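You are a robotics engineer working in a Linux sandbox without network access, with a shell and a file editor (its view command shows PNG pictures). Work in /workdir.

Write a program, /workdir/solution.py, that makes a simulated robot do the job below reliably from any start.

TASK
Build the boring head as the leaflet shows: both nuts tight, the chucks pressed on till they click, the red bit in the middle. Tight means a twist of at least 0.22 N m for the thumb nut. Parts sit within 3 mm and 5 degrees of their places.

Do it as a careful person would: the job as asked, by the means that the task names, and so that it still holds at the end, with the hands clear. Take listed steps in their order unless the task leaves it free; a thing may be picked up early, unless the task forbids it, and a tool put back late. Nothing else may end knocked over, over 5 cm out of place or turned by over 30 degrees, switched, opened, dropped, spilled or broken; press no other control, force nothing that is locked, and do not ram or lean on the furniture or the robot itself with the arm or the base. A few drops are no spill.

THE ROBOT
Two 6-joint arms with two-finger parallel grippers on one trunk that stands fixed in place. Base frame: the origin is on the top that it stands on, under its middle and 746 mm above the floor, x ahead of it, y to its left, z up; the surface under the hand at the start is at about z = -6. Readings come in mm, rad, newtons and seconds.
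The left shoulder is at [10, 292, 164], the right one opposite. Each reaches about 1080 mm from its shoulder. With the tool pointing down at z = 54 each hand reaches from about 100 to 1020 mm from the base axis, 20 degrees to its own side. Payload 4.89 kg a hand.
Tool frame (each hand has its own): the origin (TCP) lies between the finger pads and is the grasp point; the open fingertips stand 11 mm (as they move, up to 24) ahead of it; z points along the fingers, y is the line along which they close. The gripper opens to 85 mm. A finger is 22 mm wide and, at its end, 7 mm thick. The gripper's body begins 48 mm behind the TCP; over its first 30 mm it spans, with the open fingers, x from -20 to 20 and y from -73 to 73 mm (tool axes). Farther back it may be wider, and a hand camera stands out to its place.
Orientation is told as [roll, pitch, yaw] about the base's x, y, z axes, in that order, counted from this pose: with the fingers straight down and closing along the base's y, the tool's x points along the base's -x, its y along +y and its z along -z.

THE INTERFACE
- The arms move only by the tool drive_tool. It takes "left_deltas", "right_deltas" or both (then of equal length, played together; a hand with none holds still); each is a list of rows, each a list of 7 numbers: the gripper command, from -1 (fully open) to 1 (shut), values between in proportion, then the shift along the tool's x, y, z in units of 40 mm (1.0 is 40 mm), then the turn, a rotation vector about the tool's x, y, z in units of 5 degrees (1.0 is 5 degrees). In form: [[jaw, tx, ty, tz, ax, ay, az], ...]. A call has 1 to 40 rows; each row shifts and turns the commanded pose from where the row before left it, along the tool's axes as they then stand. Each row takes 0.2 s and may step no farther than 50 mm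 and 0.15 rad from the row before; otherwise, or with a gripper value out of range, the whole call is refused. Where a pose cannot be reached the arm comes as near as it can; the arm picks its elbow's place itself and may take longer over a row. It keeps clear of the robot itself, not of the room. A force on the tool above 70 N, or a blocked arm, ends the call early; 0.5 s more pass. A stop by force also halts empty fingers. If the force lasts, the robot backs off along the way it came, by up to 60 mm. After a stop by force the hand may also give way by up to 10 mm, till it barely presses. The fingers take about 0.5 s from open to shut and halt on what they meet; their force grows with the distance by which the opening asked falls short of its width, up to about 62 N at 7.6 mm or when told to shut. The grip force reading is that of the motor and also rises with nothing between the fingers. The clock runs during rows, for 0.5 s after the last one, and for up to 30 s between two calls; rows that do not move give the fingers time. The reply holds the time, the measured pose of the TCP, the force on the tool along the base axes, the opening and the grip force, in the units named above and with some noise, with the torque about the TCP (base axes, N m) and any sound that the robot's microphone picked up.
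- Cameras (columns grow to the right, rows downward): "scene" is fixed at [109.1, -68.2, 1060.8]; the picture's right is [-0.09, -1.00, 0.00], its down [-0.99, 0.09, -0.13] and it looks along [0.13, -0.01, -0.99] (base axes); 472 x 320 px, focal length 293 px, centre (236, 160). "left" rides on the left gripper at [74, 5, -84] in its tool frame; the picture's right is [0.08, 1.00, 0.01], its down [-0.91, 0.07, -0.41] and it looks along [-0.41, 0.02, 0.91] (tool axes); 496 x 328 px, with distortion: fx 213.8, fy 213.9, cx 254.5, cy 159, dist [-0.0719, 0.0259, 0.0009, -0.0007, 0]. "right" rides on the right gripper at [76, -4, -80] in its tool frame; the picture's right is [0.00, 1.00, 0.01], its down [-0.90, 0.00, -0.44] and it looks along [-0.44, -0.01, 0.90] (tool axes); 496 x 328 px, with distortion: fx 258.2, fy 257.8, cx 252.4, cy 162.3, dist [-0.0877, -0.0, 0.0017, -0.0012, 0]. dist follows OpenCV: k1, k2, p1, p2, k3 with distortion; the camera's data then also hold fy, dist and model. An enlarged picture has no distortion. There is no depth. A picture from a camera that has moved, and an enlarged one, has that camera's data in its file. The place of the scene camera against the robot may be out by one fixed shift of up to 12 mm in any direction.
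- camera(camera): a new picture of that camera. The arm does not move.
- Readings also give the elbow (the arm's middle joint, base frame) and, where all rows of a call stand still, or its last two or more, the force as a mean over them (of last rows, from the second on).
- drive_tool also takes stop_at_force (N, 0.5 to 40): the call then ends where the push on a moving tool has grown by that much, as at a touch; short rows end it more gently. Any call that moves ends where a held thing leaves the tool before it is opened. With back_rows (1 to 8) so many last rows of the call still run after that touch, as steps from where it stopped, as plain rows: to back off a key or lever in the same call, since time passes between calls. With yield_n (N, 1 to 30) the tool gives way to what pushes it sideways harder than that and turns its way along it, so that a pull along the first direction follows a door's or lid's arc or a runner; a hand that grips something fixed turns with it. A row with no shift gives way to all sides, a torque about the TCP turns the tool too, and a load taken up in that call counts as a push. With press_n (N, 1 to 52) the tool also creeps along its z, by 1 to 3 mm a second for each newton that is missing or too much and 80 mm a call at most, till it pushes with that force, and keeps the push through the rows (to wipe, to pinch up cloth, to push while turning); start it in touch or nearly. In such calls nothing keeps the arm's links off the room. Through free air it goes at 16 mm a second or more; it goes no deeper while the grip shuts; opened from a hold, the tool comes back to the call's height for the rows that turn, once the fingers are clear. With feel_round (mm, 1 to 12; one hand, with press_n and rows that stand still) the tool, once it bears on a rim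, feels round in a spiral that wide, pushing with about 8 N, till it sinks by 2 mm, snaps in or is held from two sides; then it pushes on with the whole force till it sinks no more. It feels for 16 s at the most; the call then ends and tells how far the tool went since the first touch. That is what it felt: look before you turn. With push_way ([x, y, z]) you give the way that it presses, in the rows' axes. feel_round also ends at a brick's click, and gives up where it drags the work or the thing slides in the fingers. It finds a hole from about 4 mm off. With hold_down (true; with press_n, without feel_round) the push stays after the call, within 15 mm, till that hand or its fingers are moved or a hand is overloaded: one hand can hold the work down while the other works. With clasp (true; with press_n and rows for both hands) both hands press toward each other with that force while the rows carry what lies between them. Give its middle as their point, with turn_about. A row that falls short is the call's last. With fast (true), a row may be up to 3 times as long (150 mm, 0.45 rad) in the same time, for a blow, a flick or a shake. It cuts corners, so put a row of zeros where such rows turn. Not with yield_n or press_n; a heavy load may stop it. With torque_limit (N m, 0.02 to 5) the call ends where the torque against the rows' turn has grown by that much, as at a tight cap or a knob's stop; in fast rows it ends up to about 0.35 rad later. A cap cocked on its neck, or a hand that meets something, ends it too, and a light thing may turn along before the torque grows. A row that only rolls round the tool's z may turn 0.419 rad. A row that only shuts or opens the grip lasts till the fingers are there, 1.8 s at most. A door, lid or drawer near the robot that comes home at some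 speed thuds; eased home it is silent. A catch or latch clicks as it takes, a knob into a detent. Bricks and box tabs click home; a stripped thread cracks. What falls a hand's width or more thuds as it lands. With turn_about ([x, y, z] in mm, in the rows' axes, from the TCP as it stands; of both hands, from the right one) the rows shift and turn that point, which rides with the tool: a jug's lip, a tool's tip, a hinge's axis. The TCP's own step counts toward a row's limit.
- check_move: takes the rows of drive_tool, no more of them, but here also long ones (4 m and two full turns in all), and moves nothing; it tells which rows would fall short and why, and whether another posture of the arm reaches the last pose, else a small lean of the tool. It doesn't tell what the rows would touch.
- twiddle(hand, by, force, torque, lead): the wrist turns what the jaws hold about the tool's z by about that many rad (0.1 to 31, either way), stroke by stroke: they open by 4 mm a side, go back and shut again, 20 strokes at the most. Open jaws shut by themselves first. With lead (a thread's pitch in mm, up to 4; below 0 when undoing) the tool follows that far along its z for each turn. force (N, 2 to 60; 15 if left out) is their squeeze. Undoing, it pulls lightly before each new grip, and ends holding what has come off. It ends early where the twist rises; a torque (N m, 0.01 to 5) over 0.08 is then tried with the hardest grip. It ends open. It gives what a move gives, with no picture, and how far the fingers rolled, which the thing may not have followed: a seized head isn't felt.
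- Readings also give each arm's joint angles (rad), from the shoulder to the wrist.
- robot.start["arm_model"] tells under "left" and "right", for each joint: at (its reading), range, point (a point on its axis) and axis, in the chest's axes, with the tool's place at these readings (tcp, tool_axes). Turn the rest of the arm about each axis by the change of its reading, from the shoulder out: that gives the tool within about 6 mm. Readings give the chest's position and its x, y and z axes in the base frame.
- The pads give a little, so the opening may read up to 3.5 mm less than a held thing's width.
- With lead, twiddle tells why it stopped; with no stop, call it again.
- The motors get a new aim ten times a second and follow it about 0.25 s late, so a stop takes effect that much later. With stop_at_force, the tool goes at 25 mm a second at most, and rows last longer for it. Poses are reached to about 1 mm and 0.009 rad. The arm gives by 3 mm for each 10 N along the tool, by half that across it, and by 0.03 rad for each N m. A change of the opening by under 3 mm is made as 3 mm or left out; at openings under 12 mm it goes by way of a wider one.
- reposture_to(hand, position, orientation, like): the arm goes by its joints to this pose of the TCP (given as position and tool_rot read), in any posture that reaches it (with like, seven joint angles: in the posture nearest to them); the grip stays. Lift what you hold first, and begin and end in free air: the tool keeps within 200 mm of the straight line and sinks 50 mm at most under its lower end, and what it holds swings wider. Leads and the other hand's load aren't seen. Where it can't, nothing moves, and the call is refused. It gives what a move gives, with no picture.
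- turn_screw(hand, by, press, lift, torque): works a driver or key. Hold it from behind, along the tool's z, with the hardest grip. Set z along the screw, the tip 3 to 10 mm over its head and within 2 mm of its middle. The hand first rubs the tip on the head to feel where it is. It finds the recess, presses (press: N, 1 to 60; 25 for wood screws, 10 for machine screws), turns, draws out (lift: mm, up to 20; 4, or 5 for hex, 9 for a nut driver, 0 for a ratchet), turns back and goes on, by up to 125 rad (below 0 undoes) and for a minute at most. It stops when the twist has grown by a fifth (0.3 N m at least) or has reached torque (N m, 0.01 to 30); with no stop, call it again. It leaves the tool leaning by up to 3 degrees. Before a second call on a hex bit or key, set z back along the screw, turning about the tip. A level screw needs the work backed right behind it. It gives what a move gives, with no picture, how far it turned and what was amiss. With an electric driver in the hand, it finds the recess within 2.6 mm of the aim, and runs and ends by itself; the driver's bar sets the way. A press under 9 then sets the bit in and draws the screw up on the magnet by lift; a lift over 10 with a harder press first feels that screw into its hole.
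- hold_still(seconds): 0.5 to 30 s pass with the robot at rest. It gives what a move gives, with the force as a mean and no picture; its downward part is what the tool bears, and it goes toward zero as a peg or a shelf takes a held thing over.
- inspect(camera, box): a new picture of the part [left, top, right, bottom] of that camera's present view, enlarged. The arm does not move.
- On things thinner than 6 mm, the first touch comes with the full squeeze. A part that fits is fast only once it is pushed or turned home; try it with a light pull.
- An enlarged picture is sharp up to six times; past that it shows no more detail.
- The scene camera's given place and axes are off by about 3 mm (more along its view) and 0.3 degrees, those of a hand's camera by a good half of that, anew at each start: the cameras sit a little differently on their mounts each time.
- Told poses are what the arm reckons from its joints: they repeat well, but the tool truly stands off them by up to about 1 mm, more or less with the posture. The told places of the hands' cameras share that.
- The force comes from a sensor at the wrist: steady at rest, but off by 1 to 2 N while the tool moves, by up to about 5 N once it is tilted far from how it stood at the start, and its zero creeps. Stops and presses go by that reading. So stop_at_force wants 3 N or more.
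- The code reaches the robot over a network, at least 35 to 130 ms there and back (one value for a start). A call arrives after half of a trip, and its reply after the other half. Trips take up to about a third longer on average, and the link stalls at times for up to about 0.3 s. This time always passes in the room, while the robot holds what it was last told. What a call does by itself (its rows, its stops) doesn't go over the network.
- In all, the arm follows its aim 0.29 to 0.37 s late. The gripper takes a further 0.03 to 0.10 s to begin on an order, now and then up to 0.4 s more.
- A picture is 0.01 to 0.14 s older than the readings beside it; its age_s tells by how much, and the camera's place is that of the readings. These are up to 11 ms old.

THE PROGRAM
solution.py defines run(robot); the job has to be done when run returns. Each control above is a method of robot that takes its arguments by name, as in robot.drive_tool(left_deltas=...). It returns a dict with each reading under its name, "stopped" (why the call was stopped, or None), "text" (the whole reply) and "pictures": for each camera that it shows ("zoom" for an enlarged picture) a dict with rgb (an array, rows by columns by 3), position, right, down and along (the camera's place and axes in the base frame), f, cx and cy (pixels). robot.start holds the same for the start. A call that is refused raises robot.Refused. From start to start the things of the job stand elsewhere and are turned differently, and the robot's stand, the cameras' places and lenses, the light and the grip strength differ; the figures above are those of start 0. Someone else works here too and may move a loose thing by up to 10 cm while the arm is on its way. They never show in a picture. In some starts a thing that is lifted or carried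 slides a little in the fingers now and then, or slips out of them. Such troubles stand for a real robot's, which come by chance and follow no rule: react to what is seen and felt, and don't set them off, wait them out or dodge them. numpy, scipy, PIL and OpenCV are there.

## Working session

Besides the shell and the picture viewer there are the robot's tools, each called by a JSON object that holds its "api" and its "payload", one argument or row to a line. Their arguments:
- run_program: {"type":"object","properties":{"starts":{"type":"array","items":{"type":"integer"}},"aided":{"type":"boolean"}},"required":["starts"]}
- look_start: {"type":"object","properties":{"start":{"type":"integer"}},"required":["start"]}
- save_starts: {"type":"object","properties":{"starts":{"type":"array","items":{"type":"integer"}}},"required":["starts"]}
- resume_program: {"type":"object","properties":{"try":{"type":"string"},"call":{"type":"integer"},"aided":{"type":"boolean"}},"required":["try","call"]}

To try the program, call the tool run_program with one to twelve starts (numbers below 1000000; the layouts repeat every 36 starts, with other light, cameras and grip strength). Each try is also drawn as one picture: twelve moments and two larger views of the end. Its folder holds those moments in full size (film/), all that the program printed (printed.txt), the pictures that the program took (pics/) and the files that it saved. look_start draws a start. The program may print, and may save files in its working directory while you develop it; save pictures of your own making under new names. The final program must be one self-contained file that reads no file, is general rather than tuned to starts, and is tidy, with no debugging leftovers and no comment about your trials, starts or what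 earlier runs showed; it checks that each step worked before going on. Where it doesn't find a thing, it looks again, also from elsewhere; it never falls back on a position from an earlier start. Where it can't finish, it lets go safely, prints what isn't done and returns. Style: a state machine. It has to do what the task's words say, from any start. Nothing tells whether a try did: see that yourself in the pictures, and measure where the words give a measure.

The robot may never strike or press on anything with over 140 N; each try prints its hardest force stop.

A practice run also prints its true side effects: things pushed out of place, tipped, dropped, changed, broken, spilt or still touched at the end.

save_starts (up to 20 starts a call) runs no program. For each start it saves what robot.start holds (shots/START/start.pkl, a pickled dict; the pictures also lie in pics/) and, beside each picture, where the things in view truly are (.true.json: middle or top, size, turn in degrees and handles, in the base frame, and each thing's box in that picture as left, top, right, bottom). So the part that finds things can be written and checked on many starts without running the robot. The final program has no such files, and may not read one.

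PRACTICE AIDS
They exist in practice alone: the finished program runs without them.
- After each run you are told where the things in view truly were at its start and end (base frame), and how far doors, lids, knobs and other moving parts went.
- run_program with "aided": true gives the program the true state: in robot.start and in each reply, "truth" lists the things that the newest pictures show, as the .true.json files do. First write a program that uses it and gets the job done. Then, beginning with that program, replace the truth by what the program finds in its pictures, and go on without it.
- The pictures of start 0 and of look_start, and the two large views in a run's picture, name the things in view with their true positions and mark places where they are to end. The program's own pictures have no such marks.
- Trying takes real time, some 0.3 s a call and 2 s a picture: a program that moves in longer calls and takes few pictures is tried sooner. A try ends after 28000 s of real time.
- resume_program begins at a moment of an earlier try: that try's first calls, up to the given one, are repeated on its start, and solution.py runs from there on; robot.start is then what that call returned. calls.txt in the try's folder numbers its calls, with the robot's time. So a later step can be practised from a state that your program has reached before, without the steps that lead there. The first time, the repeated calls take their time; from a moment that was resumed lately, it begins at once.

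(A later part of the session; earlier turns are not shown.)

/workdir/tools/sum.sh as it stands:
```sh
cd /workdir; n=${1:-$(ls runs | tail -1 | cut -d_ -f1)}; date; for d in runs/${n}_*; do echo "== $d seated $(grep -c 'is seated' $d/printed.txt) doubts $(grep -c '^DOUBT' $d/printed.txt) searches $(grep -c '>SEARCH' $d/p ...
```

{"api": "run_program", "payload": {
  "starts": [20,21,22,23,24,25,26,27,28,29,30,31]
}}

```text
start 20: the program ran to its end; ended at 1720 s after 867 calls; force stops 0; side effects: none; picture: runs/025_start20/film.png
truly, at the start (base frame, mm): ball bearing middle [381.0, 426.0, -3.0], turned -7.0 degrees; geared spindle middle [69.0, 181.0, 23.0], turned -165.0 degrees; ball bearing middle [466.0, -221.0, -3.0], turned 121.0 degrees; geared spindle middle [189.0, 56.0, 23.0], turned -28.0 degrees; ball bearing middle [379.0, -13.0, -3.0], turned 164.0 degrees; geared spindle middle [469.0, 308.0, 23.0], turned -126.0 degrees; gear cover middle [482.0, 135.0, 6.0], turned 94.0 degrees; thick washer middle [373.0, -192.0, 20.0], turned -85.0 degrees; thick washer middle [370.0, -239.0, 20.0], turned -89.0 degrees; quick chuck middle [393.0, -66.0, 1.0], turned -61.0 degrees; quick chuck middle [227.0, -11.0, 1.0], turned -176.0 degrees; quick chuck middle [217.0, -67.0, 1.0], turned -60.0 degrees; thumb nut middle [119.0, -107.0, -1.0], turned 167.0 degrees; thumb nut middle [257.0, 304.0, -1.0], turned -131.0 degrees; head leaflet middle [677.0, 2.0, 122.0], turned -93.0 degrees
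truly, at the end (base frame, mm): ball bearing middle [316.0, 30.0, 21.0], turned -127.0 degrees; ball bearing middle [316.0, -10.0, 21.0], turned 150.0 degrees; geared spindle middle [317.0, -50.0, 48.0], turned -165.0 degrees; red dowel bit middle [316.0, -10.0, 119.0], turned -13.0 degrees; black dowel bit middle [315.0, 30.0, 119.0], turned -88.0 degrees; gear cover middle [316.0, -10.0, 37.0], turned 91.0 degrees; quick chuck middle [317.0, -50.0, 81.0], turned 53.0 degrees; quick chuck middle [316.0, 30.0, 81.0], turned 144.0 degrees; quick chuck middle [316.0, -10.0, 81.0], turned -152.0 degrees; thumb nut middle [315.0, 79.0, 64.0], turned -1.0 degrees; thumb nut middle [318.0, -99.0, 64.0], turned -1.0 degrees

start 21: the program ran to its end; ended at 1725 s after 828 calls; force stops 0; side effects: none; picture: runs/025_start21/film.png
truly, at the start (base frame, mm): ball bearing middle [231.0, -138.0, -2.0], turned 127.0 degrees; geared spindle middle [460.0, 156.0, 22.0], turned -154.0 degrees; ball bearing middle [473.0, -65.0, -2.0], turned -143.0 degrees; geared spindle middle [180.0, 342.0, 22.0], turned -179.0 degrees; ball bearing middle [470.0, 7.0, -2.0], turned -66.0 degrees; geared spindle middle [175.0, 239.0, 22.0], turned 99.0 degrees; gear cover middle [395.0, 100.0, 7.0], turned 91.0 degrees; quick chuck middle [182.0, 84.0, 2.0], turned -113.0 degrees; quick chuck middle [478.0, 301.0, 2.0], turned -103.0 degrees; quick chuck middle [228.0, -32.0, 2.0], turned -93.0 degrees; thumb nut middle [267.0, 285.0, 0.0], turned -17.0 degrees; thumb nut middle [58.0, 110.0, 0.0], turned -1.0 degrees; head leaflet middle [640.0, -9.0, 131.0], turned -95.0 degrees
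truly, at the end (base frame, mm): geared spindle middle [283.0, 48.0, 45.0], turned -180.0 degrees; black dowel bit middle [284.0, 85.0, 110.0], turned -79.0 degrees; red dowel bit middle [283.0, 48.0, 110.0], turned -18.0 degrees; black dowel bit middle [282.0, 11.0, 110.0], turned -78.0 degrees; gear cover middle [282.0, 47.0, 34.0], turned 89.0 degrees; quick chuck middle [282.0, 11.0, 75.0], turned 170.0 degrees; quick chuck middle [284.0, 85.0, 75.0], turned 43.0 degrees; quick chuck middle [283.0, 48.0, 75.0], turned -46.0 degrees; thumb nut middle [281.0, -34.0, 59.0], turned -26.0 degrees; thumb nut middle [285.0, 129.0, 59.0], turned 73.0 degrees

start 22: the program ran to its end; ended at 1757 s after 819 calls; force stops 0; side effects: none; picture: runs/025_start22/film.png
truly, at the start (base frame, mm): ball bearing middle [110.0, -130.0, 4.0], turned 52.0 degrees; geared spindle middle [442.0, 137.0, 14.0], turned -72.0 degrees; ball bearing middle [451.0, 18.0, 4.0], turned 43.0 degrees; geared spindle middle [471.0, 320.0, 29.0], turned -131.0 degrees; ball bearing middle [293.0, 213.0, 4.0], turned -63.0 degrees; geared spindle middle [459.0, -48.0, 29.0], turned -89.0 degrees; gear cover middle [366.0, -68.0, 13.0], turned 80.0 degrees; thick washer middle [284.0, -260.0, 27.0], turned -93.0 degrees; thick washer middle [278.0, -304.0, 27.0], turned -98.0 degrees; quick chuck middle [408.0, -198.0, 8.0], turned 171.0 degrees; quick chuck middle [234.0, -234.0, 8.0], turned -146.0 degrees; quick chuck middle [163.0, 257.0, 8.0], turned 143.0 degrees; thumb nut middle [367.0, -243.0, 6.0], turned -107.0 degrees; thumb nut middle [130.0, 110.0, 6.0], turned -68.0 degrees; head leaflet middle [595.0, -173.0, 130.0], turned -99.0 degrees
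truly, at the end (base frame, mm): geared spindle middle [263.0, -69.0, 54.0], turned 151.0 degrees; ball bearing middle [256.0, -108.0, 28.0], turned 65.0 degrees; geared spindle middle [256.0, -108.0, 54.0], turned -134.0 degrees; geared spindle middle [268.0, -30.0, 54.0], turned -110.0 degrees; red dowel bit middle [263.0, -69.0, 123.0], turned -17.0 degrees; black dowel bit middle [268.0, -30.0, 123.0], turned -92.0 degrees; gear cover middle [262.0, -70.0, 42.0], turned 82.0 degrees; quick chuck middle [256.0, -108.0, 86.0], turned -63.0 degrees; quick chuck middle [263.0, -69.0, 86.0], turned 104.0 degrees; quick chuck middle [268.0, -30.0, 86.0], turned -120.0 degrees; thumb nut middle [275.0, 17.0, 69.0], turned -107.0 degrees; thumb nut middle [250.0, -155.0, 69.0], turned -85.0 degrees

start 23: the program ran to its end; ended at 1522 s after 735 calls; force stops 0; side effects: none; picture: runs/025_start23/film.png
truly, at the start (base frame, mm): geared spindle middle [214.0, 380.0, 24.0], turned -147.0 degrees; ball bearing middle [208.0, 192.0, -2.0], turned -100.0 degrees; geared spindle middle [72.0, 193.0, 24.0], turned 127.0 degrees; ball bearing middle [131.0, 64.0, -2.0], turned -16.0 degrees; geared spindle middle [359.0, -27.0, 24.0], turned 89.0 degrees; black dowel bit middle [333.0, -272.0, 32.0], turned -92.0 degrees; red dowel bit middle [332.0, -313.0, 32.0], turned -92.0 degrees; black dowel bit middle [330.0, -354.0, 32.0], turned -92.0 degrees; gear cover middle [453.0, 8.0, 7.0], turned 90.0 degrees; thick washer middle [336.0, -174.0, 22.0], turned -92.0 degrees; thick washer middle [334.0, -236.0, 15.0], turned -94.0 degrees; quick chuck middle [363.0, 95.0, 2.0], turned -74.0 degrees; quick chuck middle [496.0, 199.0, 2.0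], turned 111.0 degrees; quick chuck middle [181.0, -151.0, 2.0], turned 88.0 degrees; thumb nut middle [190.0, -42.0, 0.0], turned -137.0 degrees; thumb nut middle [182.0, -274.0, 0.0], turned -64.0 degrees
truly, at the end (base frame, mm): black dowel bit middle [291.0, -32.0, 123.0], turned -19.0 degrees; red dowel bit middle [292.0, 10.0, 123.0], turned -79.0 degrees; black dowel bit middle [293.0, 51.0, 123.0], turned 11.0 degrees; gear cover middle [292.0, 10.0, 38.0], turned 88.0 degrees; quick chuck middle [291.0, -31.0, 84.0], turned 81.0 degrees; quick chuck middle [293.0, 51.0, 84.0], turned -80.0 degrees; quick chuck middle [292.0, 10.0, 84.0], turned 74.0 degrees; thumb nut middle [289.0, -81.0, 66.0], turned 127.0 degrees; thumb nut middle [295.0, 101.0, 66.0], turned -77.0 degrees

start 24: the program ran to its end; ended at 1651 s after 777 calls; force stops 1, the hardest at 81 N; side effects: none; picture: runs/025_start24/film.png
truly, at the start (base frame, mm): ball bearing middle [127.0, -125.0, 1.0], turned 43.0 degrees; geared spindle middle [200.0, 70.0, 27.0], turned 119.0 degrees; ball bearing middle [450.0, -56.0, 1.0], turned -171.0 degrees; geared spindle middle [309.0, 105.0, 27.0], turned 174.0 degrees; ball bearing middle [202.0, -278.0, 1.0], turned 85.0 degrees; geared spindle middle [453.0, 67.0, 27.0], turned -15.0 degrees; black dowel bit middle [241.0, -418.0, 34.0], turned -103.0 degrees; red dowel bit middle [223.0, -496.0, 34.0], turned -103.0 degrees; black dowel bit middle [232.0, -457.0, 34.0], turned -103.0 degrees; gear cover middle [399.0, -177.0, 10.0], turned -112.0 degrees; quick chuck middle [128.0, -23.0, 5.0], turned 81.0 degrees; quick chuck middle [329.0, -403.0, 5.0], turned 80.0 degrees; quick chuck middle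 [287.0, -527.0, 5.0], turned -149.0 degrees; thumb nut middle [251.0, 136.0, 3.0], turned -108.0 degrees; thumb nut middle [104.0, 68.0, 3.0], turned -114.0 degrees; head leaflet middle [589.0, -193.0, 132.0], turned -103.0 degrees
truly, at the end (base frame, mm): ball bearing middle [265.0, -95.0, 25.0], turned 177.0 degrees; geared spindle middle [247.0, -173.0, 52.0], turned -48.0 degrees; black dowel bit middle [247.0, -173.0, 122.0], turned -101.0 degrees; red dowel bit middle [257.0, -132.0, 122.0], turned 4.0 degrees; black dowel bit middle [265.0, -95.0, 122.0], turned -56.0 degrees; gear cover middle [256.0, -134.0, 40.0], turned -103.0 degrees; thick washer middle [236.0, -219.0, 57.0], turned -112.0 degrees; quick chuck middle [247.0, -173.0, 84.0], turned -65.0 degrees; quick chuck middle [257.0, -133.0, 84.0], turned -36.0 degrees; quick chuck middle [265.0, -95.0, 84.0], turned 115.0 degrees; thumb nut middle [236.0, -220.0, 67.0], turned -89.0 degrees; thumb nut middle [276.0, -49.0, 67.0], turned -138.0 degrees

start 25: the program ran to its end; ended at 1564 s after 815 calls; force stops 0; side effects: none; picture: runs/025_start25/film.png
truly, at the start (base frame, mm): ball bearing middle [423.0, 290.0, 4.0], turned 57.0 degrees; geared spindle middle [413.0, -41.0, 28.0], turned -81.0 degrees; ball bearing middle [226.0, -222.0, 4.0], turned -155.0 degrees; geared spindle middle [239.0, 208.0, 28.0], turned 12.0 degrees; ball bearing middle [96.0, 311.0, 4.0], turned 6.0 degrees; geared spindle middle [464.0, 97.0, 28.0], turned 2.0 degrees; black dowel bit middle [335.0, -325.0, 35.0], turned -90.0 degrees; red dowel bit middle [336.0, -401.0, 35.0], turned -90.0 degrees; black dowel bit middle [335.0, -363.0, 35.0], turned -90.0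 degrees; gear cover middle [417.0, -201.0, 12.0], turned -74.0 degrees; thick washer middle [335.0, -236.0, 26.0], turned -90.0 degrees; thick washer middle [335.0, -278.0, 26.0], turned -90.0 degrees; quick chuck middle [131.0, -95.0, 8.0], turned 160.0 degrees; quick chuck middle [475.0, -27.0, 8.0], turned 69.0 degrees; thumb nut middle [214.0, -337.0, 6.0], turned 160.0 degrees; thumb nut middle [204.0, 126.0, 6.0], turned -118.0 degrees
truly, at the end (base frame, mm): ball bearing middle [284.0, -84.0, 27.0], turned -3.0 degrees; geared spindle middle [284.0, -9.0, 51.0], turned -77.0 degrees; geared spindle middle [284.0, -46.0, 51.0], turned -45.0 degrees; black dowel bit middle [284.0, -84.0, 118.0], turned -15.0 degrees; red dowel bit middle [284.0, -46.0, 118.0], turned 16.0 degrees; black dowel bit middle [284.0, -9.0, 118.0], turned 16.0 degrees; gear cover middle [284.0, -46.0, 41.0], turned -90.0 degrees; quick chuck middle [284.0, -84.0, 82.0], turned -23.0 degrees; quick chuck middle [284.0, -9.0, 82.0], turned 4.0 degrees; quick chuck middle [284.0, -46.0, 82.0], turned -68.0 degrees; thumb nut middle [283.0, 37.0, 66.0], turned -138.0 degrees; thumb nut middle [284.0, -129.0, 66.0], turned -171.0 degrees

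start 26: the program ran to its end; ended at 1844 s after 850 calls; force stops 0; side effects: none; picture: runs/025_start26/film.png
truly, at the start (base frame, mm): ball bearing middle [216.0, 290.0, 3.0], turned -150.0 degrees; geared spindle middle [386.0, -33.0, 28.0], turned 121.0 degrees; black dowel bit middle [240.0, -374.0, 35.0], turned -97.0 degrees; red dowel bit middle [235.0, -412.0, 35.0], turned -97.0 degrees; gear cover middle [365.0, -179.0, 12.0], turned 91.0 degrees; quick chuck middle [143.0, -61.0, 7.0], turned -118.0 degrees; quick chuck middle [391.0, 65.0, 7.0], turned 118.0 degrees; thumb nut middle [230.0, 227.0, 5.0], turned -22.0 degrees; thumb nut middle [433.0, -477.0, 5.0], turned 78.0 degrees; head leaflet middle [580.0, -95.0, 128.0], turned -98.0 degrees
truly, at the end (base frame, mm): geared spindle middle [228.0, -53.0, 51.0], turned 116.0 degrees; black dowel bit middle [219.0, -128.0, 118.0], turned -90.0 degrees; red dowel bit middle [223.0, -90.0, 118.0], turned -60.0 degrees; black dowel bit middle [228.0, -53.0, 118.0], turned -60.0 degrees; gear cover middle [223.0, -90.0, 40.0], turned 83.0 degrees; thick washer middle [213.0, -173.0, 56.0], turned -104.0 degrees; quick chuck middle [219.0, -128.0, 82.0], turned 113.0 degrees; quick chuck middle [223.0, -90.0, 82.0], turned 120.0 degrees; quick chuck middle [228.0, -53.0, 82.0], turned -75.0 degrees; thumb nut middle [213.0, -173.0, 66.0], turned -111.0 degrees; thumb nut middle [233.0, -8.0, 66.0], turned -11.0 degrees

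start 27: the program ran to its end; ended at 1661 s after 863 calls; force stops 1, the hardest at 97 N; side effects: none; picture: runs/025_start27/film.png
truly, at the start (base frame, mm): ball bearing middle [323.0, 51.0, -3.0], turned 147.0 degrees; geared spindle middle [283.0, 172.0, 24.0], turned 1.0 degrees; ball bearing middle [421.0, 476.0, -3.0], turned -92.0 degrees; geared spindle middle [158.0, 233.0, 33.0], turned -59.0 degrees; ball bearing middle [53.0, 221.0, -3.0], turned -131.0 degrees; geared spindle middle [45.0, 100.0, 24.0], turned 52.0 degrees; gear cover middle [380.0, 235.0, 6.0], turned 92.0 degrees; quick chuck middle [361.0, 21.0, 1.0], turned -164.0 degrees; quick chuck middle [308.0, 410.0, 1.0], turned -8.0 degrees; quick chuck middle [381.0, -220.0, 1.0], turned 37.0 degrees; thumb nut middle [197.0, -89.0, -1.0], turned 164.0 degrees; thumb nut middle [445.0, 35.0, -1.0], turned 116.0 degrees; head leaflet middle [563.0, 222.0, 129.0], turned -84.0 degrees
truly, at the end (base frame, mm): ball bearing middle [219.0, 73.0, 22.0], turned 125.0 degrees; ball bearing middle [210.0, 157.0, 22.0], turned -101.0 degrees; black dowel bit middle [210.0, 157.0, 126.0], turned -118.0 degrees; red dowel bit middle [215.0, 114.0, 126.0], turned -23.0 degrees; black dowel bit middle [219.0, 72.0, 126.0], turned -94.0 degrees; gear cover middle [214.0, 115.0, 38.0], turned 96.0 degrees; thick washer middle [224.0, 21.0, 56.0], turned -106.0 degrees; quick chuck middle [214.0, 115.0, 85.0], turned 44.0 degrees; quick chuck middle [219.0, 72.0, 85.0], turned 44.0 degrees; quick chuck middle [210.0, 157.0, 85.0], turned -10.0 degrees; thumb nut middle [204.0, 207.0, 67.0], turned 151.0 degrees; thumb nut middle [225.0, 22.0, 67.0], turned 27.0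 degrees

start 28: the program ran to its end; ended at 1837 s after 894 calls; force stops 1, the hardest at 70 N; side effects: none; picture: runs/025_start28/film.png
truly, at the start (base frame, mm): ball bearing middle [292.0, 178.0, 5.0], turned -22.0 degrees; geared spindle middle [453.0, 315.0, 25.0], turned -153.0 degrees; ball bearing middle [519.0, -120.0, 5.0], turned -65.0 degrees; geared spindle middle [488.0, 153.0, 29.0], turned -141.0 degrees; ball bearing middle [451.0, 342.0, 5.0], turned 173.0 degrees; geared spindle middle [94.0, 238.0, 29.0], turned -36.0 degrees; gear cover middle [399.0, -25.0, 13.0], turned -96.0 degrees; thick washer middle [328.0, -221.0, 27.0], turned -99.0 degrees; thick washer middle [327.0, -263.0, 27.0], turned -97.0 degrees; quick chuck middle [207.0, 159.0, 9.0], turned -66.0 degrees; quick chuck middle [204.0, -7.0, 9.0], turned -168.0 degrees; quick chuck middle [206.0, -148.0, 9.0], turned 19.0 degrees; thumb nut middle [94.0, 52.0, 7.0], turned -158.0 degrees; thumb nut middle [171.0, -106.0, 7.0], turned -49.0 degrees; head leaflet middle [662.0, -17.0, 123.0], turned -93.0 degrees
truly, at the end (base frame, mm): geared spindle middle [311.0, 12.0, 52.0], turned -131.0 degrees; ball bearing middle [307.0, -26.0, 28.0], turned -102.0 degrees; geared spindle middle [307.0, -26.0, 52.0], turned 173.0 degrees; ball bearing middle [311.0, 12.0, 28.0], turned 76.0 degrees; black dowel bit middle [311.0, 12.0, 119.0], turned 17.0 degrees; red dowel bit middle [307.0, -26.0, 119.0], turned -15.0 degrees; black dowel bit middle [303.0, -63.0, 119.0], turned -91.0 degrees; gear cover middle [307.0, -26.0, 42.0], turned -97.0 degrees; thick washer middle [316.0, 56.0, 58.0], turned -104.0 degrees; quick chuck middle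 [311.0, 12.0, 83.0], turned -131.0 degrees; quick chuck middle [302.0, -63.0, 83.0], turned -152.0 degrees; quick chuck middle [307.0, -26.0, 83.0], turned -169.0 degrees; thumb nut middle [317.0, 56.0, 67.0], turned -117.0 degrees; thumb nut middle [296.0, -108.0, 67.0], turned -30.0 degrees

start 29: the program ran to its end; ended at 3034 s after 1474 calls; force stops 0; side effects: none; picture: runs/025_start29/film.png
truly, at the start (base frame, mm): ball bearing middle [165.0, 40.0, 5.0], turned -22.0 degrees; geared spindle middle [274.0, 313.0, 30.0], turned 78.0 degrees; ball bearing middle [344.0, 484.0, 5.0], turned 161.0 degrees; geared spindle middle [437.0, 289.0, 30.0], turned 65.0 degrees; ball bearing middle [139.0, 234.0, 5.0], turned -137.0 degrees; geared spindle middle [225.0, 466.0, 30.0], turned -41.0 degrees; gear cover middle [382.0, 66.0, 14.0], turned -96.0 degrees; thick washer middle [321.0, -113.0, 28.0], turned -94.0 degrees; thick washer middle [318.0, -156.0, 28.0], turned -94.0 degrees; quick chuck middle [423.0, -125.0, 9.0], turned 143.0 degrees; quick chuck middle [193.0, -152.0, 9.0], turned -119.0 degrees; quick chuck middle [132.0, -248.0, 9.0], turned 98.0 degrees; thumb nut middle [434.0, 236.0, 7.0], turned -96.0 degrees; thumb nut middle [246.0, 373.0, 7.0], turned -104.0 degrees; head leaflet middle [613.0, 66.0, 131.0], turned -90.0 degrees
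truly, at the end (base frame, mm): ball bearing middle [281.0, 38.0, 29.0], turned 161.0 degrees; geared spindle middle [283.0, 77.0, 55.0], turned 3.0 degrees; black dowel bit middle [281.0, 38.0, 124.0], turned -73.0 degrees; red dowel bit middle [283.0, 77.0, 124.0], turned -6.0 degrees; black dowel bit middle [251.0, -111.0, 4.0], turned -48.0 degrees; gear cover middle [283.0, 77.0, 43.0], turned -94.0 degrees; quick chuck middle [281.0, 38.0, 87.0], turned -34.0 degrees; quick chuck middle [283.0, 77.0, 87.0], turned -86.0 degrees; quick chuck middle [286.0, 116.0, 87.0], turned -57.0 degrees; thumb nut middle [278.0, -9.0, 70.0], turned 129.0 degrees; thumb nut middle [289.0, 163.0, 70.0], turned -166.0 degrees

start 30: the program ran to its end; ended at 1083 s after 510 calls; force stops 0; side effects: bh nut1 is still touched; picture: runs/025_start30/film.png
truly, at the start (base frame, mm): ball bearing middle [154.0, -133.0, 5.0], turned -118.0 degrees; geared spindle middle [454.0, 172.0, 16.0], turned -101.0 degrees; ball bearing middle [462.0, 140.0, 5.0], turned -173.0 degrees; geared spindle middle [156.0, 197.0, 32.0], turned 22.0 degrees; ball bearing middle [235.0, 307.0, 5.0], turned -53.0 degrees; geared spindle middle [424.0, 261.0, 28.0], turned -172.0 degrees; gear cover middle [403.0, -54.0, 15.0], turned -74.0 degrees; thick washer middle [311.0, -183.0, 30.0], turned -97.0 degrees; thick washer middle [305.0, -233.0, 30.0], turned -94.0 degrees; quick chuck middle [451.0, -211.0, 9.0], turned 67.0 degrees; quick chuck middle [201.0, 353.0, 9.0], turned 167.0 degrees; quick chuck middle [442.0, -282.0, 9.0], turned 6.0 degrees; thumb nut middle [190.0, 39.0, 7.0], turned -161.0 degrees; thumb nut middle [12.0, -125.0, 7.0], turned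 75.0 degrees; head leaflet middle [617.0, -56.0, 132.0], turned -88.0 degrees
truly, at the end (base frame, mm): gear cover middle [273.0, -2.0, 47.0], turned -94.0 degrees; thick washer middle [280.0, 92.0, 65.0], turned -54.0 degrees; quick chuck middle [451.0, -211.0, 9.0], turned 67.0 degrees; quick chuck middle [442.0, -282.0, 9.0], turned 6.0 degrees; thumb nut middle [266.0, -97.0, 76.0], turned 167.0 degrees; thumb nut middle [-178.0, -75.0, 208.0], turned 75.0 degrees

start 31: the program ran to its end; ended at 1575 s after 742 calls; force stops 1, the hardest at 70 N; side effects: none; picture: runs/025_start31/film.png
truly, at the start (base frame, mm): ball bearing middle [448.0, 382.0, 3.0], turned 37.0 degrees; geared spindle middle [122.0, 162.0, 30.0], turned -7.0 degrees; ball bearing middle [160.0, -114.0, 3.0], turned 72.0 degrees; geared spindle middle [397.0, 408.0, 26.0], turned 57.0 degrees; ball bearing middle [202.0, 177.0, 3.0], turned -98.0 degrees; geared spindle middle [130.0, 26.0, 30.0], turned 84.0 degrees; black dowel bit middle [315.0, -338.0, 38.0], turned -90.0 degrees; red dowel bit middle [315.0, -296.0, 38.0], turned -90.0 degrees; black dowel bit middle [315.0, -254.0, 38.0], turned -90.0 degrees; gear cover middle [386.0, 20.0, 13.0], turned 92.0 degrees; thick washer middle [314.0, -159.0, 27.0], turned -92.0 degrees; thick washer middle [315.0, -202.0, 27.0], turned -90.0 degrees; quick chuck middle [372.0, 299.0, 8.0], turned -49.0 degrees; quick chuck middle [441.0, -105.0, 8.0], turned -124.0 degrees; quick chuck middle [435.0, 252.0, 8.0], turned -150.0 degrees; thumb nut middle [63.0, -131.0, 6.0], turned -36.0 degrees
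truly, at the end (base frame, mm): ball bearing middle [265.0, -16.0, 29.0], turned -37.0 degrees; geared spindle middle [266.0, -16.0, 56.0], turned -58.0 degrees; black dowel bit middle [266.0, 69.0, 130.0], turned -75.0 degrees; red dowel bit middle [266.0, 26.0, 130.0], turned -76.0 degrees; black dowel bit middle [266.0, -16.0, 130.0], turned -75.0 degrees; gear cover middle [265.0, 27.0, 44.0], turned 90.0 degrees; quick chuck middle [266.0, -16.0, 90.0], turned 90.0 degrees; quick chuck middle [266.0, 26.0, 90.0], turned 71.0 degrees; quick chuck middle [266.0, 69.0, 90.0], turned 61.0 degrees; thumb nut middle [265.0, -66.0, 72.0], turned -99.0 degrees; thumb nut middle [265.0, 119.0, 72.0], turned -132.0 degrees
```

```bash
cd /workdir && sh tools/sum.sh 025 | cut -c1-190; echo; grep -v '^$' runs/025_start30/printed.txt | tail -42 | cut -c1-230
```

```text
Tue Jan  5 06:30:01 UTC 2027
== runs/025_start20 seated 17 doubts 2 searches 6 END sim 1720s real 2442s cpu 315s
1 PICK: the cover has slipped from the fingers
2 PICK: the chuck has slipped from the fingers
== runs/025_start21 seated 17 doubts 1 searches 6 END sim 1725s real 2431s cpu 334s
1 PICK: the bearing has slipped from the fingers
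1 PICK: the chuck has slipped from the fingers
== runs/025_start22 seated 17 doubts 0 searches 3 END sim 1757s real 2453s cpu 297s
== runs/025_start23 seated 17 doubts 0 searches 2 END sim 1522s real 2080s cpu 235s
== runs/025_start24 seated 17 doubts 1 searches 1 END sim 1651s real 2235s cpu 277s
1   #321 dr press52 p[ 246.6 -173.1   67.5] F[ 0 -1  1] o9.7 the force on the tool passed its limit at 81 N (the readings are from after the stop) 
== runs/025_start25 seated 17 doubts 0 searches 4 END sim 1564s real 2234s cpu 288s
== runs/025_start26 seated 17 doubts 2 searches 6 END sim 1844s real 2468s cpu 291s
1 LAY_DOWN: the chuck has slipped from the fingers
== runs/025_start27 seated 17 doubts 0 searches 0 END sim 1661s real 2191s cpu 284s
1   #263 dr press52 p[214.8 114.8  65.6] F[-1  0  3] o10.5 the force on the tool passed its limit at 97 N (the readings are from after the stop) 
2 PICK: the black bit has slipped from the fingers
== runs/025_start28 seated 17 doubts 1 searches 4 END sim 1837s real 2464s cpu 394s
1 APPROACH: the left hand has no way to take the bearing
1 APPROACH: the right hand has no way to take the bearing
1 APPROACH: the left hand has no way to take the spindle
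1 INSERT: the spindle has slipped from the fingers
1 PICK: the fingers met something over the chuck
1   #508 dr  p[ 326.7 -262.6   48.9] F[0 0 1] o20.5 the force on the tool passed its limit at 70 N (the readings are from after the stop) 
== runs/025_start29 seated 16 doubts 8 searches 101 END sim 3034s real 3903s cpu 947s
1 PICK: the fingers shut to 0.0 mm, which is not the chuck's width
1 APPROACH: the right hand has no way to take the chuck
1 LAY_DOWN: the chuck has slipped from the fingers
1 DOUBT:  black bit 0.53 [ 251.8 -109.8    3.6] t91 y-138
1 DOUBT:  black bit 0.54 [ 251.6 -109.4    3.6] t91 y-138
1 SystemError: dev limit
== runs/025_start30 seated 10 doubts 0 searches 2 END sim 1083s real 1659s cpu 266s
10 LAY_DOWN: there is no place to lay the nut
1 SystemError: dev limit
== runs/025_start31 seated 17 doubts 0 searches 2 END sim 1575s real 2060s cpu 194s
1 PICK: the bearing has slipped from the fingers
1   #385 dr  p[ 314.6 -162.6   50.4] F[0 1 0] o22.9 the force on the tool passed its limit at 70 N (the readings are from after the stop) 

LAY_DOWN: there is no place to lay the nut
1040s #500 >RECOVER r nut
1046s #502 >INSERT r nut
1046s #502 >LAY_DOWN r nut
LAY_DOWN: there is no place to lay the nut
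1046s #502 >RECOVER r nut
1057s #504 >LAY_DOWN r nut
LAY_DOWN: there is no place to lay the nut
1057s #504 >RECOVER r nut
1064s #506 >INSERT r nut
1064s #506 >LAY_DOWN r nut
LAY_DOWN: there is no place to lay the nut
1064s #506 >RECOVER r nut
1076s #508 >LAY_DOWN r nut
LAY_DOWN: there is no place to lay the nut
1076s #508 >RECOVER r nut
1083s #510 >INSERT r nut
1083s #510 >LAY_DOWN r nut
LAY_DOWN: there is no place to lay the nut
1083s #510 >RECOVER r nut
Traceback (most recent call last):
  File "solution.py", line 1859, in run
    global JOB; JOB = Job(rec); JOB.run()
                                ~~~~~~~^^
  File "solution.py", line 1409, in run
    state = getattr(self, state.name.lower())()
  File "solution.py", line 1834, in g
    r = f(self, *a, **k)
  File "solution.py", line 1768, in recover
    self.space().withdraw(min(self.scene.table + 230 - arm.pose.p[2], 80))
    ~~~~~~~~~~~~~~~~~~~~~^^^^^^^^^^^^^^^^^^^^^^^^^^^^^^^^^^^^^^^^^^^^^^^^^
  File "solution.py", line 1230, in withdraw
    if all(self.room(pose, arm.opening) > least for pose in poses) and arm.can_follow(poses):
                                                                       ~~~~~~~~~~~~~~^^^^^^^
  File "solution.py", line 1031, in can_follow
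    return "every row is in reach" in self.robot.check_move(**{f"{self.name}_deltas": self.rows(poses)})["text"]
                                      ~~~~~~~~~~~~~~~~~~~~~^^^^^^^^^^^^^^^^^^^^^^^^^^^^^^^^^^^^^^^^^^^^^
  File "solution.py", line 1811, in call
    if s.t > LIMIT or len(s.log) > 1800 or 'JOB' in globals() and (JOB.setbacks > 9 or JOB.steps > 200): raise SystemError('dev limit')
                                                                                                         ^^^^^^^^^^^^^^^^^^^^^^^^^^^^^^
SystemError: dev limit
END sim 1083s real 1659s cpu 266s
```

```bash
cd /workdir && grep -v 'fit check\|foot-home\|checked\|^$' runs/025_start29/printed.txt | sed -n '/chuck at +39/,$p' | grep -v "SEARCH\|found  LACKS" | cut -c1-150 | head -80
```

```text
The chuck at +39 mm is seated.
1934s #810 >EXAMINE l black bit
   plans 16 0.4s 1.4 (7.6, 38, 0, 0) o21 True
   plans 16 0.9s 5.3 (7.6, 42, 20, 4) o21 True
   confirm black bit 0.67 [ 314.8 -204.5   37.9] t0 y-0 moved [-1.4  0.9  0.7] 
1941s #816 >APPROACH l black bit
   plans 16 0.4s 1.1 (7.6, 38, 0, 0) o21 True
   confirm black bit 0.69 [ 314.7 -204.5   38. ] t0 y-0 moved [-0.  -0.   0.1] 
   plans 16 0.4s 1.1 (7.6, 38, 0, 0) o21 True
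   PLAN 1 (7.6, 38, 0, 0) o21 lean0 skew0
1946s #821 >PICK l black bit
  #822 dr stop_5 p[ 314.2 -205.1   64.1] F[ 2  0 -1] o21.1  
1953s #826 >INSERT l black bit
1953s #826 >LAY_DOWN l black bit
  #829 dr stop_4 p[ 216.2 -129.5   60.4] F[1 0 0] o7.7 TOUCH 
1965s #832 >EXAMINE l black bit
   plans 16 0.3s 1.2 (7.6, 38, 0, 0) o21 True
   plans 16 0.5s 5.3 (7.6, 42, 20, 4) o21 True
   confirm black bit 0.66 [ 216.  -129.1   33.1] t0 y2 moved [-0.1 -0.2 -1.2] 
1970s #838 >APPROACH l black bit
   plans 16 0.3s 1.1 (7.6, 38, 0, 0) o21 True
   confirm black bit 0.67 [ 216.1 -129.1   33.1] t0 y5 moved [0.1 0.  0. ] 
   plans 16 0.3s 1.1 (7.6, 38, 0, 0) o21 True
   PLAN 1 (7.6, 38, 0, 0) o21 lean0 skew0
1975s #843 >PICK l black bit
  #844 dr stop_5 p[ 215.6 -128.7   60.7] F[1 0 0] o21.1  
1982s #848 >INSERT l black bit
  #852 dr stop_7 p[280.2  37.5 151. ] F[ 1  0 -1] o7.7 TOUCH 
1994s #854 >FASTEN l black bit
1994s #854 >CHECK l black bit
The black bit at -39 mm is seated.
1996s #857 >EXAMINE l red bit
   plans 16 1.3s 5.3 (7.6, 42, 20, 4) o21 True
   plans 16 0.8s 5.3 (7.6, 42, 20, 4) o21 True
   confirm red bit 0.61 [ 312.7 -243.7   37.9] t0 y0 moved [-1.1  0.9  0.7] 
2013s #865 >APPROACH r red bit
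   plans 16 0.9s 5.2 (7.6, 42, 20, 4) o21 True
   confirm red bit 0.62 [ 312.6 -243.7   37.9] t0 y0 moved [-0.  -0.   0.1] 
   plans 16 0.9s 5.1 (7.6, 42, 20, 4) o21 True
   PLAN 5 (7.6, 42, 20, 4) o21 lean20 skew0
2019s #870 >PICK r red bit
  #871 dr stop_5 p[ 313.8 -251.9   65. ] F[0 2 2] o21.6  
2027s #875 >INSERT r red bit
  #880 dr stop_7 p[290.8  76.5 151.2] F[0 1 3] o7.7 TOUCH 
  #881 dr press22 p[291.9  77.  151. ] F[ 0  2 22] o7.7  
2050s #883 >FASTEN r red bit
2050s #883 >CHECK r red bit
The red bit at +0 mm is seated.
2053s #886 >EXAMINE r black bit
   plans 16 1.4s 5.7 (7.6, 42, 20, 4) o21 True
   plans 16 0.3s 1.5 (7.6, 38, 0, 0) o21 True
   confirm black bit 0.68 [ 310.1 -283.1   38. ] t0 y0 moved [-1.   0.6  0.8] 
2067s #892 >APPROACH r black bit
   plans 16 0.3s 1.2 (7.6, 38, 0, 0) o21 True
   confirm black bit 0.70 [ 310.  -283.    38.2] t0 y0 moved [-0.   0.1  0.2] 
   plans 16 0.3s 1.2 (7.6, 38, 0, 0) o21 True
   PLAN 1 (7.6, 38, 0, 0) o21 lean0 skew0
2072s #897 >PICK r black bit
  #898 dr stop_5 p[ 310.6 -283.2   66.4] F[-1  1  1] o21.1  
2079s #902 >INSERT r black bit
2079s #902 >LAY_DOWN r black bit
  #905 dr stop_4 p[ 217.  -129.5   62.4] F[0 1 2] o7.7 TOUCH 
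2092s #908 >EXAMINE r black bit
   plans 16 0.4s 1.8 (7.6, 38, 0, 0) o21 True
   plans 16 0.5s 5.1 (7.6, 42, 20, 4) o21 True
   confirm black bit 0.00 [ 216.5 -129.3   34.1] t0 y0 moved [0. 0. 0.] 
DOUBT:  black bit 0.00 [ 216.5 -129.3   34.1] t0 y0
   found black bit 0.44 [ 252.8 -110.6    4.1] t91 y-144 LACKS ['black bit']
   found black bit 0.46 [ 252.8 -110.9    3.7] t91 y-133 LACKS ['black bit']
   found black bit 0.47 [ 253.3 -110.7    3.6] t91 y-133 LACKS ['black bit']
   found black bit 0.59 [ 251.2 -109.7    3.3] t91 y-138 LACKS []
2164s #962 >EXAMINE r black bit
   plans 36 2.9s 24.4 (10, 26, 90, 3.4) o24 False
   plans 6 2.7s 24.2 (10, 26, 90, 3.4) o24 False
   confirm black bit 0.53 [ 251.8 -109.8    3.6] t91 y-138 moved [ 0.5 -0.1  0.3] 
DOUBT:  black bit 0.53 [ 251.8 -109.8    3.6] t91 y-138
   confirm black bit 0.54 [ 251.6 -109.4    3.6] t91 y-138 moved [-0.2  0.4  0. ] 
DOUBT:  black bit 0.54 [ 251.6 -109.4    3.6] t91 y-138
   found black bit 0.57 [ 240.7 -120.1    3.6] t91 y45 LACKS []
2633s #1240 >EXAMINE r black bit
```

```bash
cd /workdir && grep -v 'fit check\|foot-home\|checked\|^$' runs/025_start29/printed.txt | sed -n '/^2633s/,$p' | grep -v "SEARCH\|found  LACKS" | cut -c1-150 | head -24; echo; grep -v '^$' runs/025_start30/printed.txt | sed -n '/nut at -/,$p' | head -32 | cut -c1-260; cat tools/mock.py | head -40
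```

```text
2633s #1240 >EXAMINE r black bit
   plans 5 0.7s 24.3 (10, 26, 90, 3.4) o24 False
   plans 25 2.7s 25.0 (10, 2, 90, 3.4) o24 False
   confirm black bit 0.34 [ 240.7 -120.1    3.6] t91 y45 moved [0. 0. 0.] 
DOUBT:  black bit 0.34 [ 240.7 -120.1    3.6] t91 y45
   found black bit 0.43 [305.2 -30.2  62.3] t91 y-96 LACKS ['black bit']
   found black bit 0.45 [246.7 142.7   9.5] t91 y-81 LACKS ['black bit']
   found black bit 0.48 [520.8  37.    3.7] t91 y-88 LACKS ['black bit']
   confirm black bit 0.00 [520.8  37.    3.7] t91 y-88 moved [0. 0. 0.] 
DOUBT:  black bit 0.00 [520.8  37.    3.7] t91 y-88
   found black bit 0.42 [521.3 151.6   3.5] t91 y88 LACKS ['black bit']
   found black bit 0.48 [393.4 422.3  23.4] t91 y-93 LACKS ['black bit']
   confirm black bit 0.00 [393.4 422.3  23.4] t91 y-93 moved [0. 0. 0.] 
DOUBT:  black bit 0.00 [393.4 422.3  23.4] t91 y-93
Traceback (most recent call last):
  File "solution.py", line 1859, in run
    global JOB; JOB = Job(rec); JOB.run()
                                ~~~~~~~^^
  File "solution.py", line 1409, in run
    state = getattr(self, state.name.lower())()
  File "solution.py", line 1834, in g
    r = f(self, *a, **k)
  File "solution.py", line 1609, in search
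    if self.face(point, 340 - 40 * self.searches):

The nut at -95 mm is seated.
   checked 
967s #476 >EXAMINE r nut
   plans 61 4.9s 46.2 (29.3, 7, 15, 0) o45 True
   plans 7 1.0s 5.6 (29.3, 7, 15, 0) o45 True
   confirm nut 0.73 [  12.4 -124.7    6.9] t0 y-0 moved [ 0.9 -0.2 -0.5] 
985s #482 >APPROACH r nut
   plans 7 1.0s 5.8 (29.3, 7, 15, 0) o45 True
   confirm nut 0.71 [  11.9 -124.6    6.9] t0 y-0 moved [-0.5  0.1  0. ] 
   plans 7 0.9s 5.7 (29.3, 7, 15, 0) o45 True
   PLAN 6 (29.3, 7, 15, 0) o45 lean15 skew0
998s #487 >PICK r nut
  #488 dr stop_5 p[   6.8 -125.3   28.3] F[-1  0 -1] o45.9  
1006s #492 >INSERT r nut
1006s #492 >LAY_DOWN r nut
LAY_DOWN: there is no place to lay the nut
1006s #492 >RECOVER r nut
1013s #494 >INSERT r nut
1013s #494 >LAY_DOWN r nut
LAY_DOWN: there is no place to lay the nut
1013s #494 >RECOVER r nut
1022s #496 >LAY_DOWN r nut
LAY_DOWN: there is no place to lay the nut
1022s #496 >RECOVER r nut
1029s #498 >INSERT r nut
1029s #498 >LAY_DOWN r nut
LAY_DOWN: there is no place to lay the nut
1029s #498 >RECOVER r nut
1040s #500 >LAY_DOWN r nut
LAY_DOWN: there is no place to lay the nut
1040s #500 >RECOVER r nut
1046s #502 >INSERT r nut
# kinematic stand-in for the robot, with things placed from saved truth; tests the planning alone
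exec(open('/workdir/tools/env.py').read())
from scipy.spatial.transform import Rotation
class Mock:
    class Refused(Exception): pass
    def __init__(s,st):
        s.st=st;s.P={h:Pose(st[h+'_position'],tool_axes(0)) for h in('left','right')};s.o={'left':85,'right':85};s.start=s.reply();s.n=0
    def reply(s):
        r=dict(stopped=None,text='')
        for h,P in s.P.items():
            q=Linkage(1 if h=='left' else -1).joints(P,.2)
            r.update({h+'_position':list(P.p),h+'_tool_rot':list(Rotation.from_matrix(P.R@np.diag([-1.,1,-1])).as_euler('xyz')),h+'_joint angles':list(np.insert(q,2,0)),h+'_opening':s.o[h]})
        return r
    def camera(s,camera): return s.st
    def check_move(s,**k): return dict(text='every row is in reach')
    def drive_tool(s,**k):
        h='left' if 'left_deltas' in k else 'right'
        for r in k[h+'_deltas']:
            r=np.array(r);assert norm(r[1:4])*40<50 and norm(r[4:])*5*DEG<.15;s.P[h]=s.P[h]*Pose(r[1:4]*40,turn(r[4:],5*DEG));s.o[h]=(1-r[0])*42.5;s.n+=1
        return s.reply()
if __name__=='__main__':
  import os
  for s in map(int,sys.argv[1:]):
    st=pickle.load(open(f'shots/{s}/start.pkl','rb'));rb=Mock(st);j=Job(rb);sc=j.scene
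    sc.table,sc.scale,_,th=pickle.load(open(f'out/scene{s}.pkl','rb'));KK={k.name:k for k in list(globals().values()) if isinstance(k,Kind)};print('==',s)
    for n,p,R,q in th: sc.things.append(Thing(KK[n],Pose(p,R),sc.scale));sc.things[-1].score=q
    truth=pickle.load(open(f'runs/011_start{s}/log.pkl','rb'))[1];T=[true_thing(t,sc.scale) for t in truth if t['name'] in NAMES]
    d=np.median([u.middle-t.middle for t in sc.things for u in T if u.kind is t.kind and norm(u.middle-t.middle)<12],axis=0);sc.table+=d[2]
    for t in sc.things:t.pose=t.pose.shifted(d)
    for u in T:
        u.score=.9;low=u.surface(2)[:,2].min()-sc.table
        if low<3:u.pose=u.pose.shifted(-low*Z)
    sc.things=[t for t in sc.things if t.kind not in GRIPS and not(t.kind is LEAFLET and s in(18,73)) or t.kind in GRIPS and sum(u.kind is t.kind for u in T)<count_of(t.kind) and not any(clash(t,u) for u in T)]+T
    sc.place_bench(Pose(j.housing.pose.p,attitude(wrap(j.housing.pose.yaw-np.pi/2,np.pi))))
    for a in j.arms:a.rise(400-a.pose.p[2])
    while j.todo:
        if j.choose() is State.SEARCH: print('missing',j.seat.kind.name);j.todo.pop(0);continue
        part=j.part;arms=sorted(j.arms,key=j.prospect)
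        for a in arms:
            t0=time.time();n=rb.n;j.engage(a,part.middle);f=j.space().face(part.middle,170);t1=time.time();sp=j.space();pl=sp.plans(part,j.seat_poses());t2=time.time()
```

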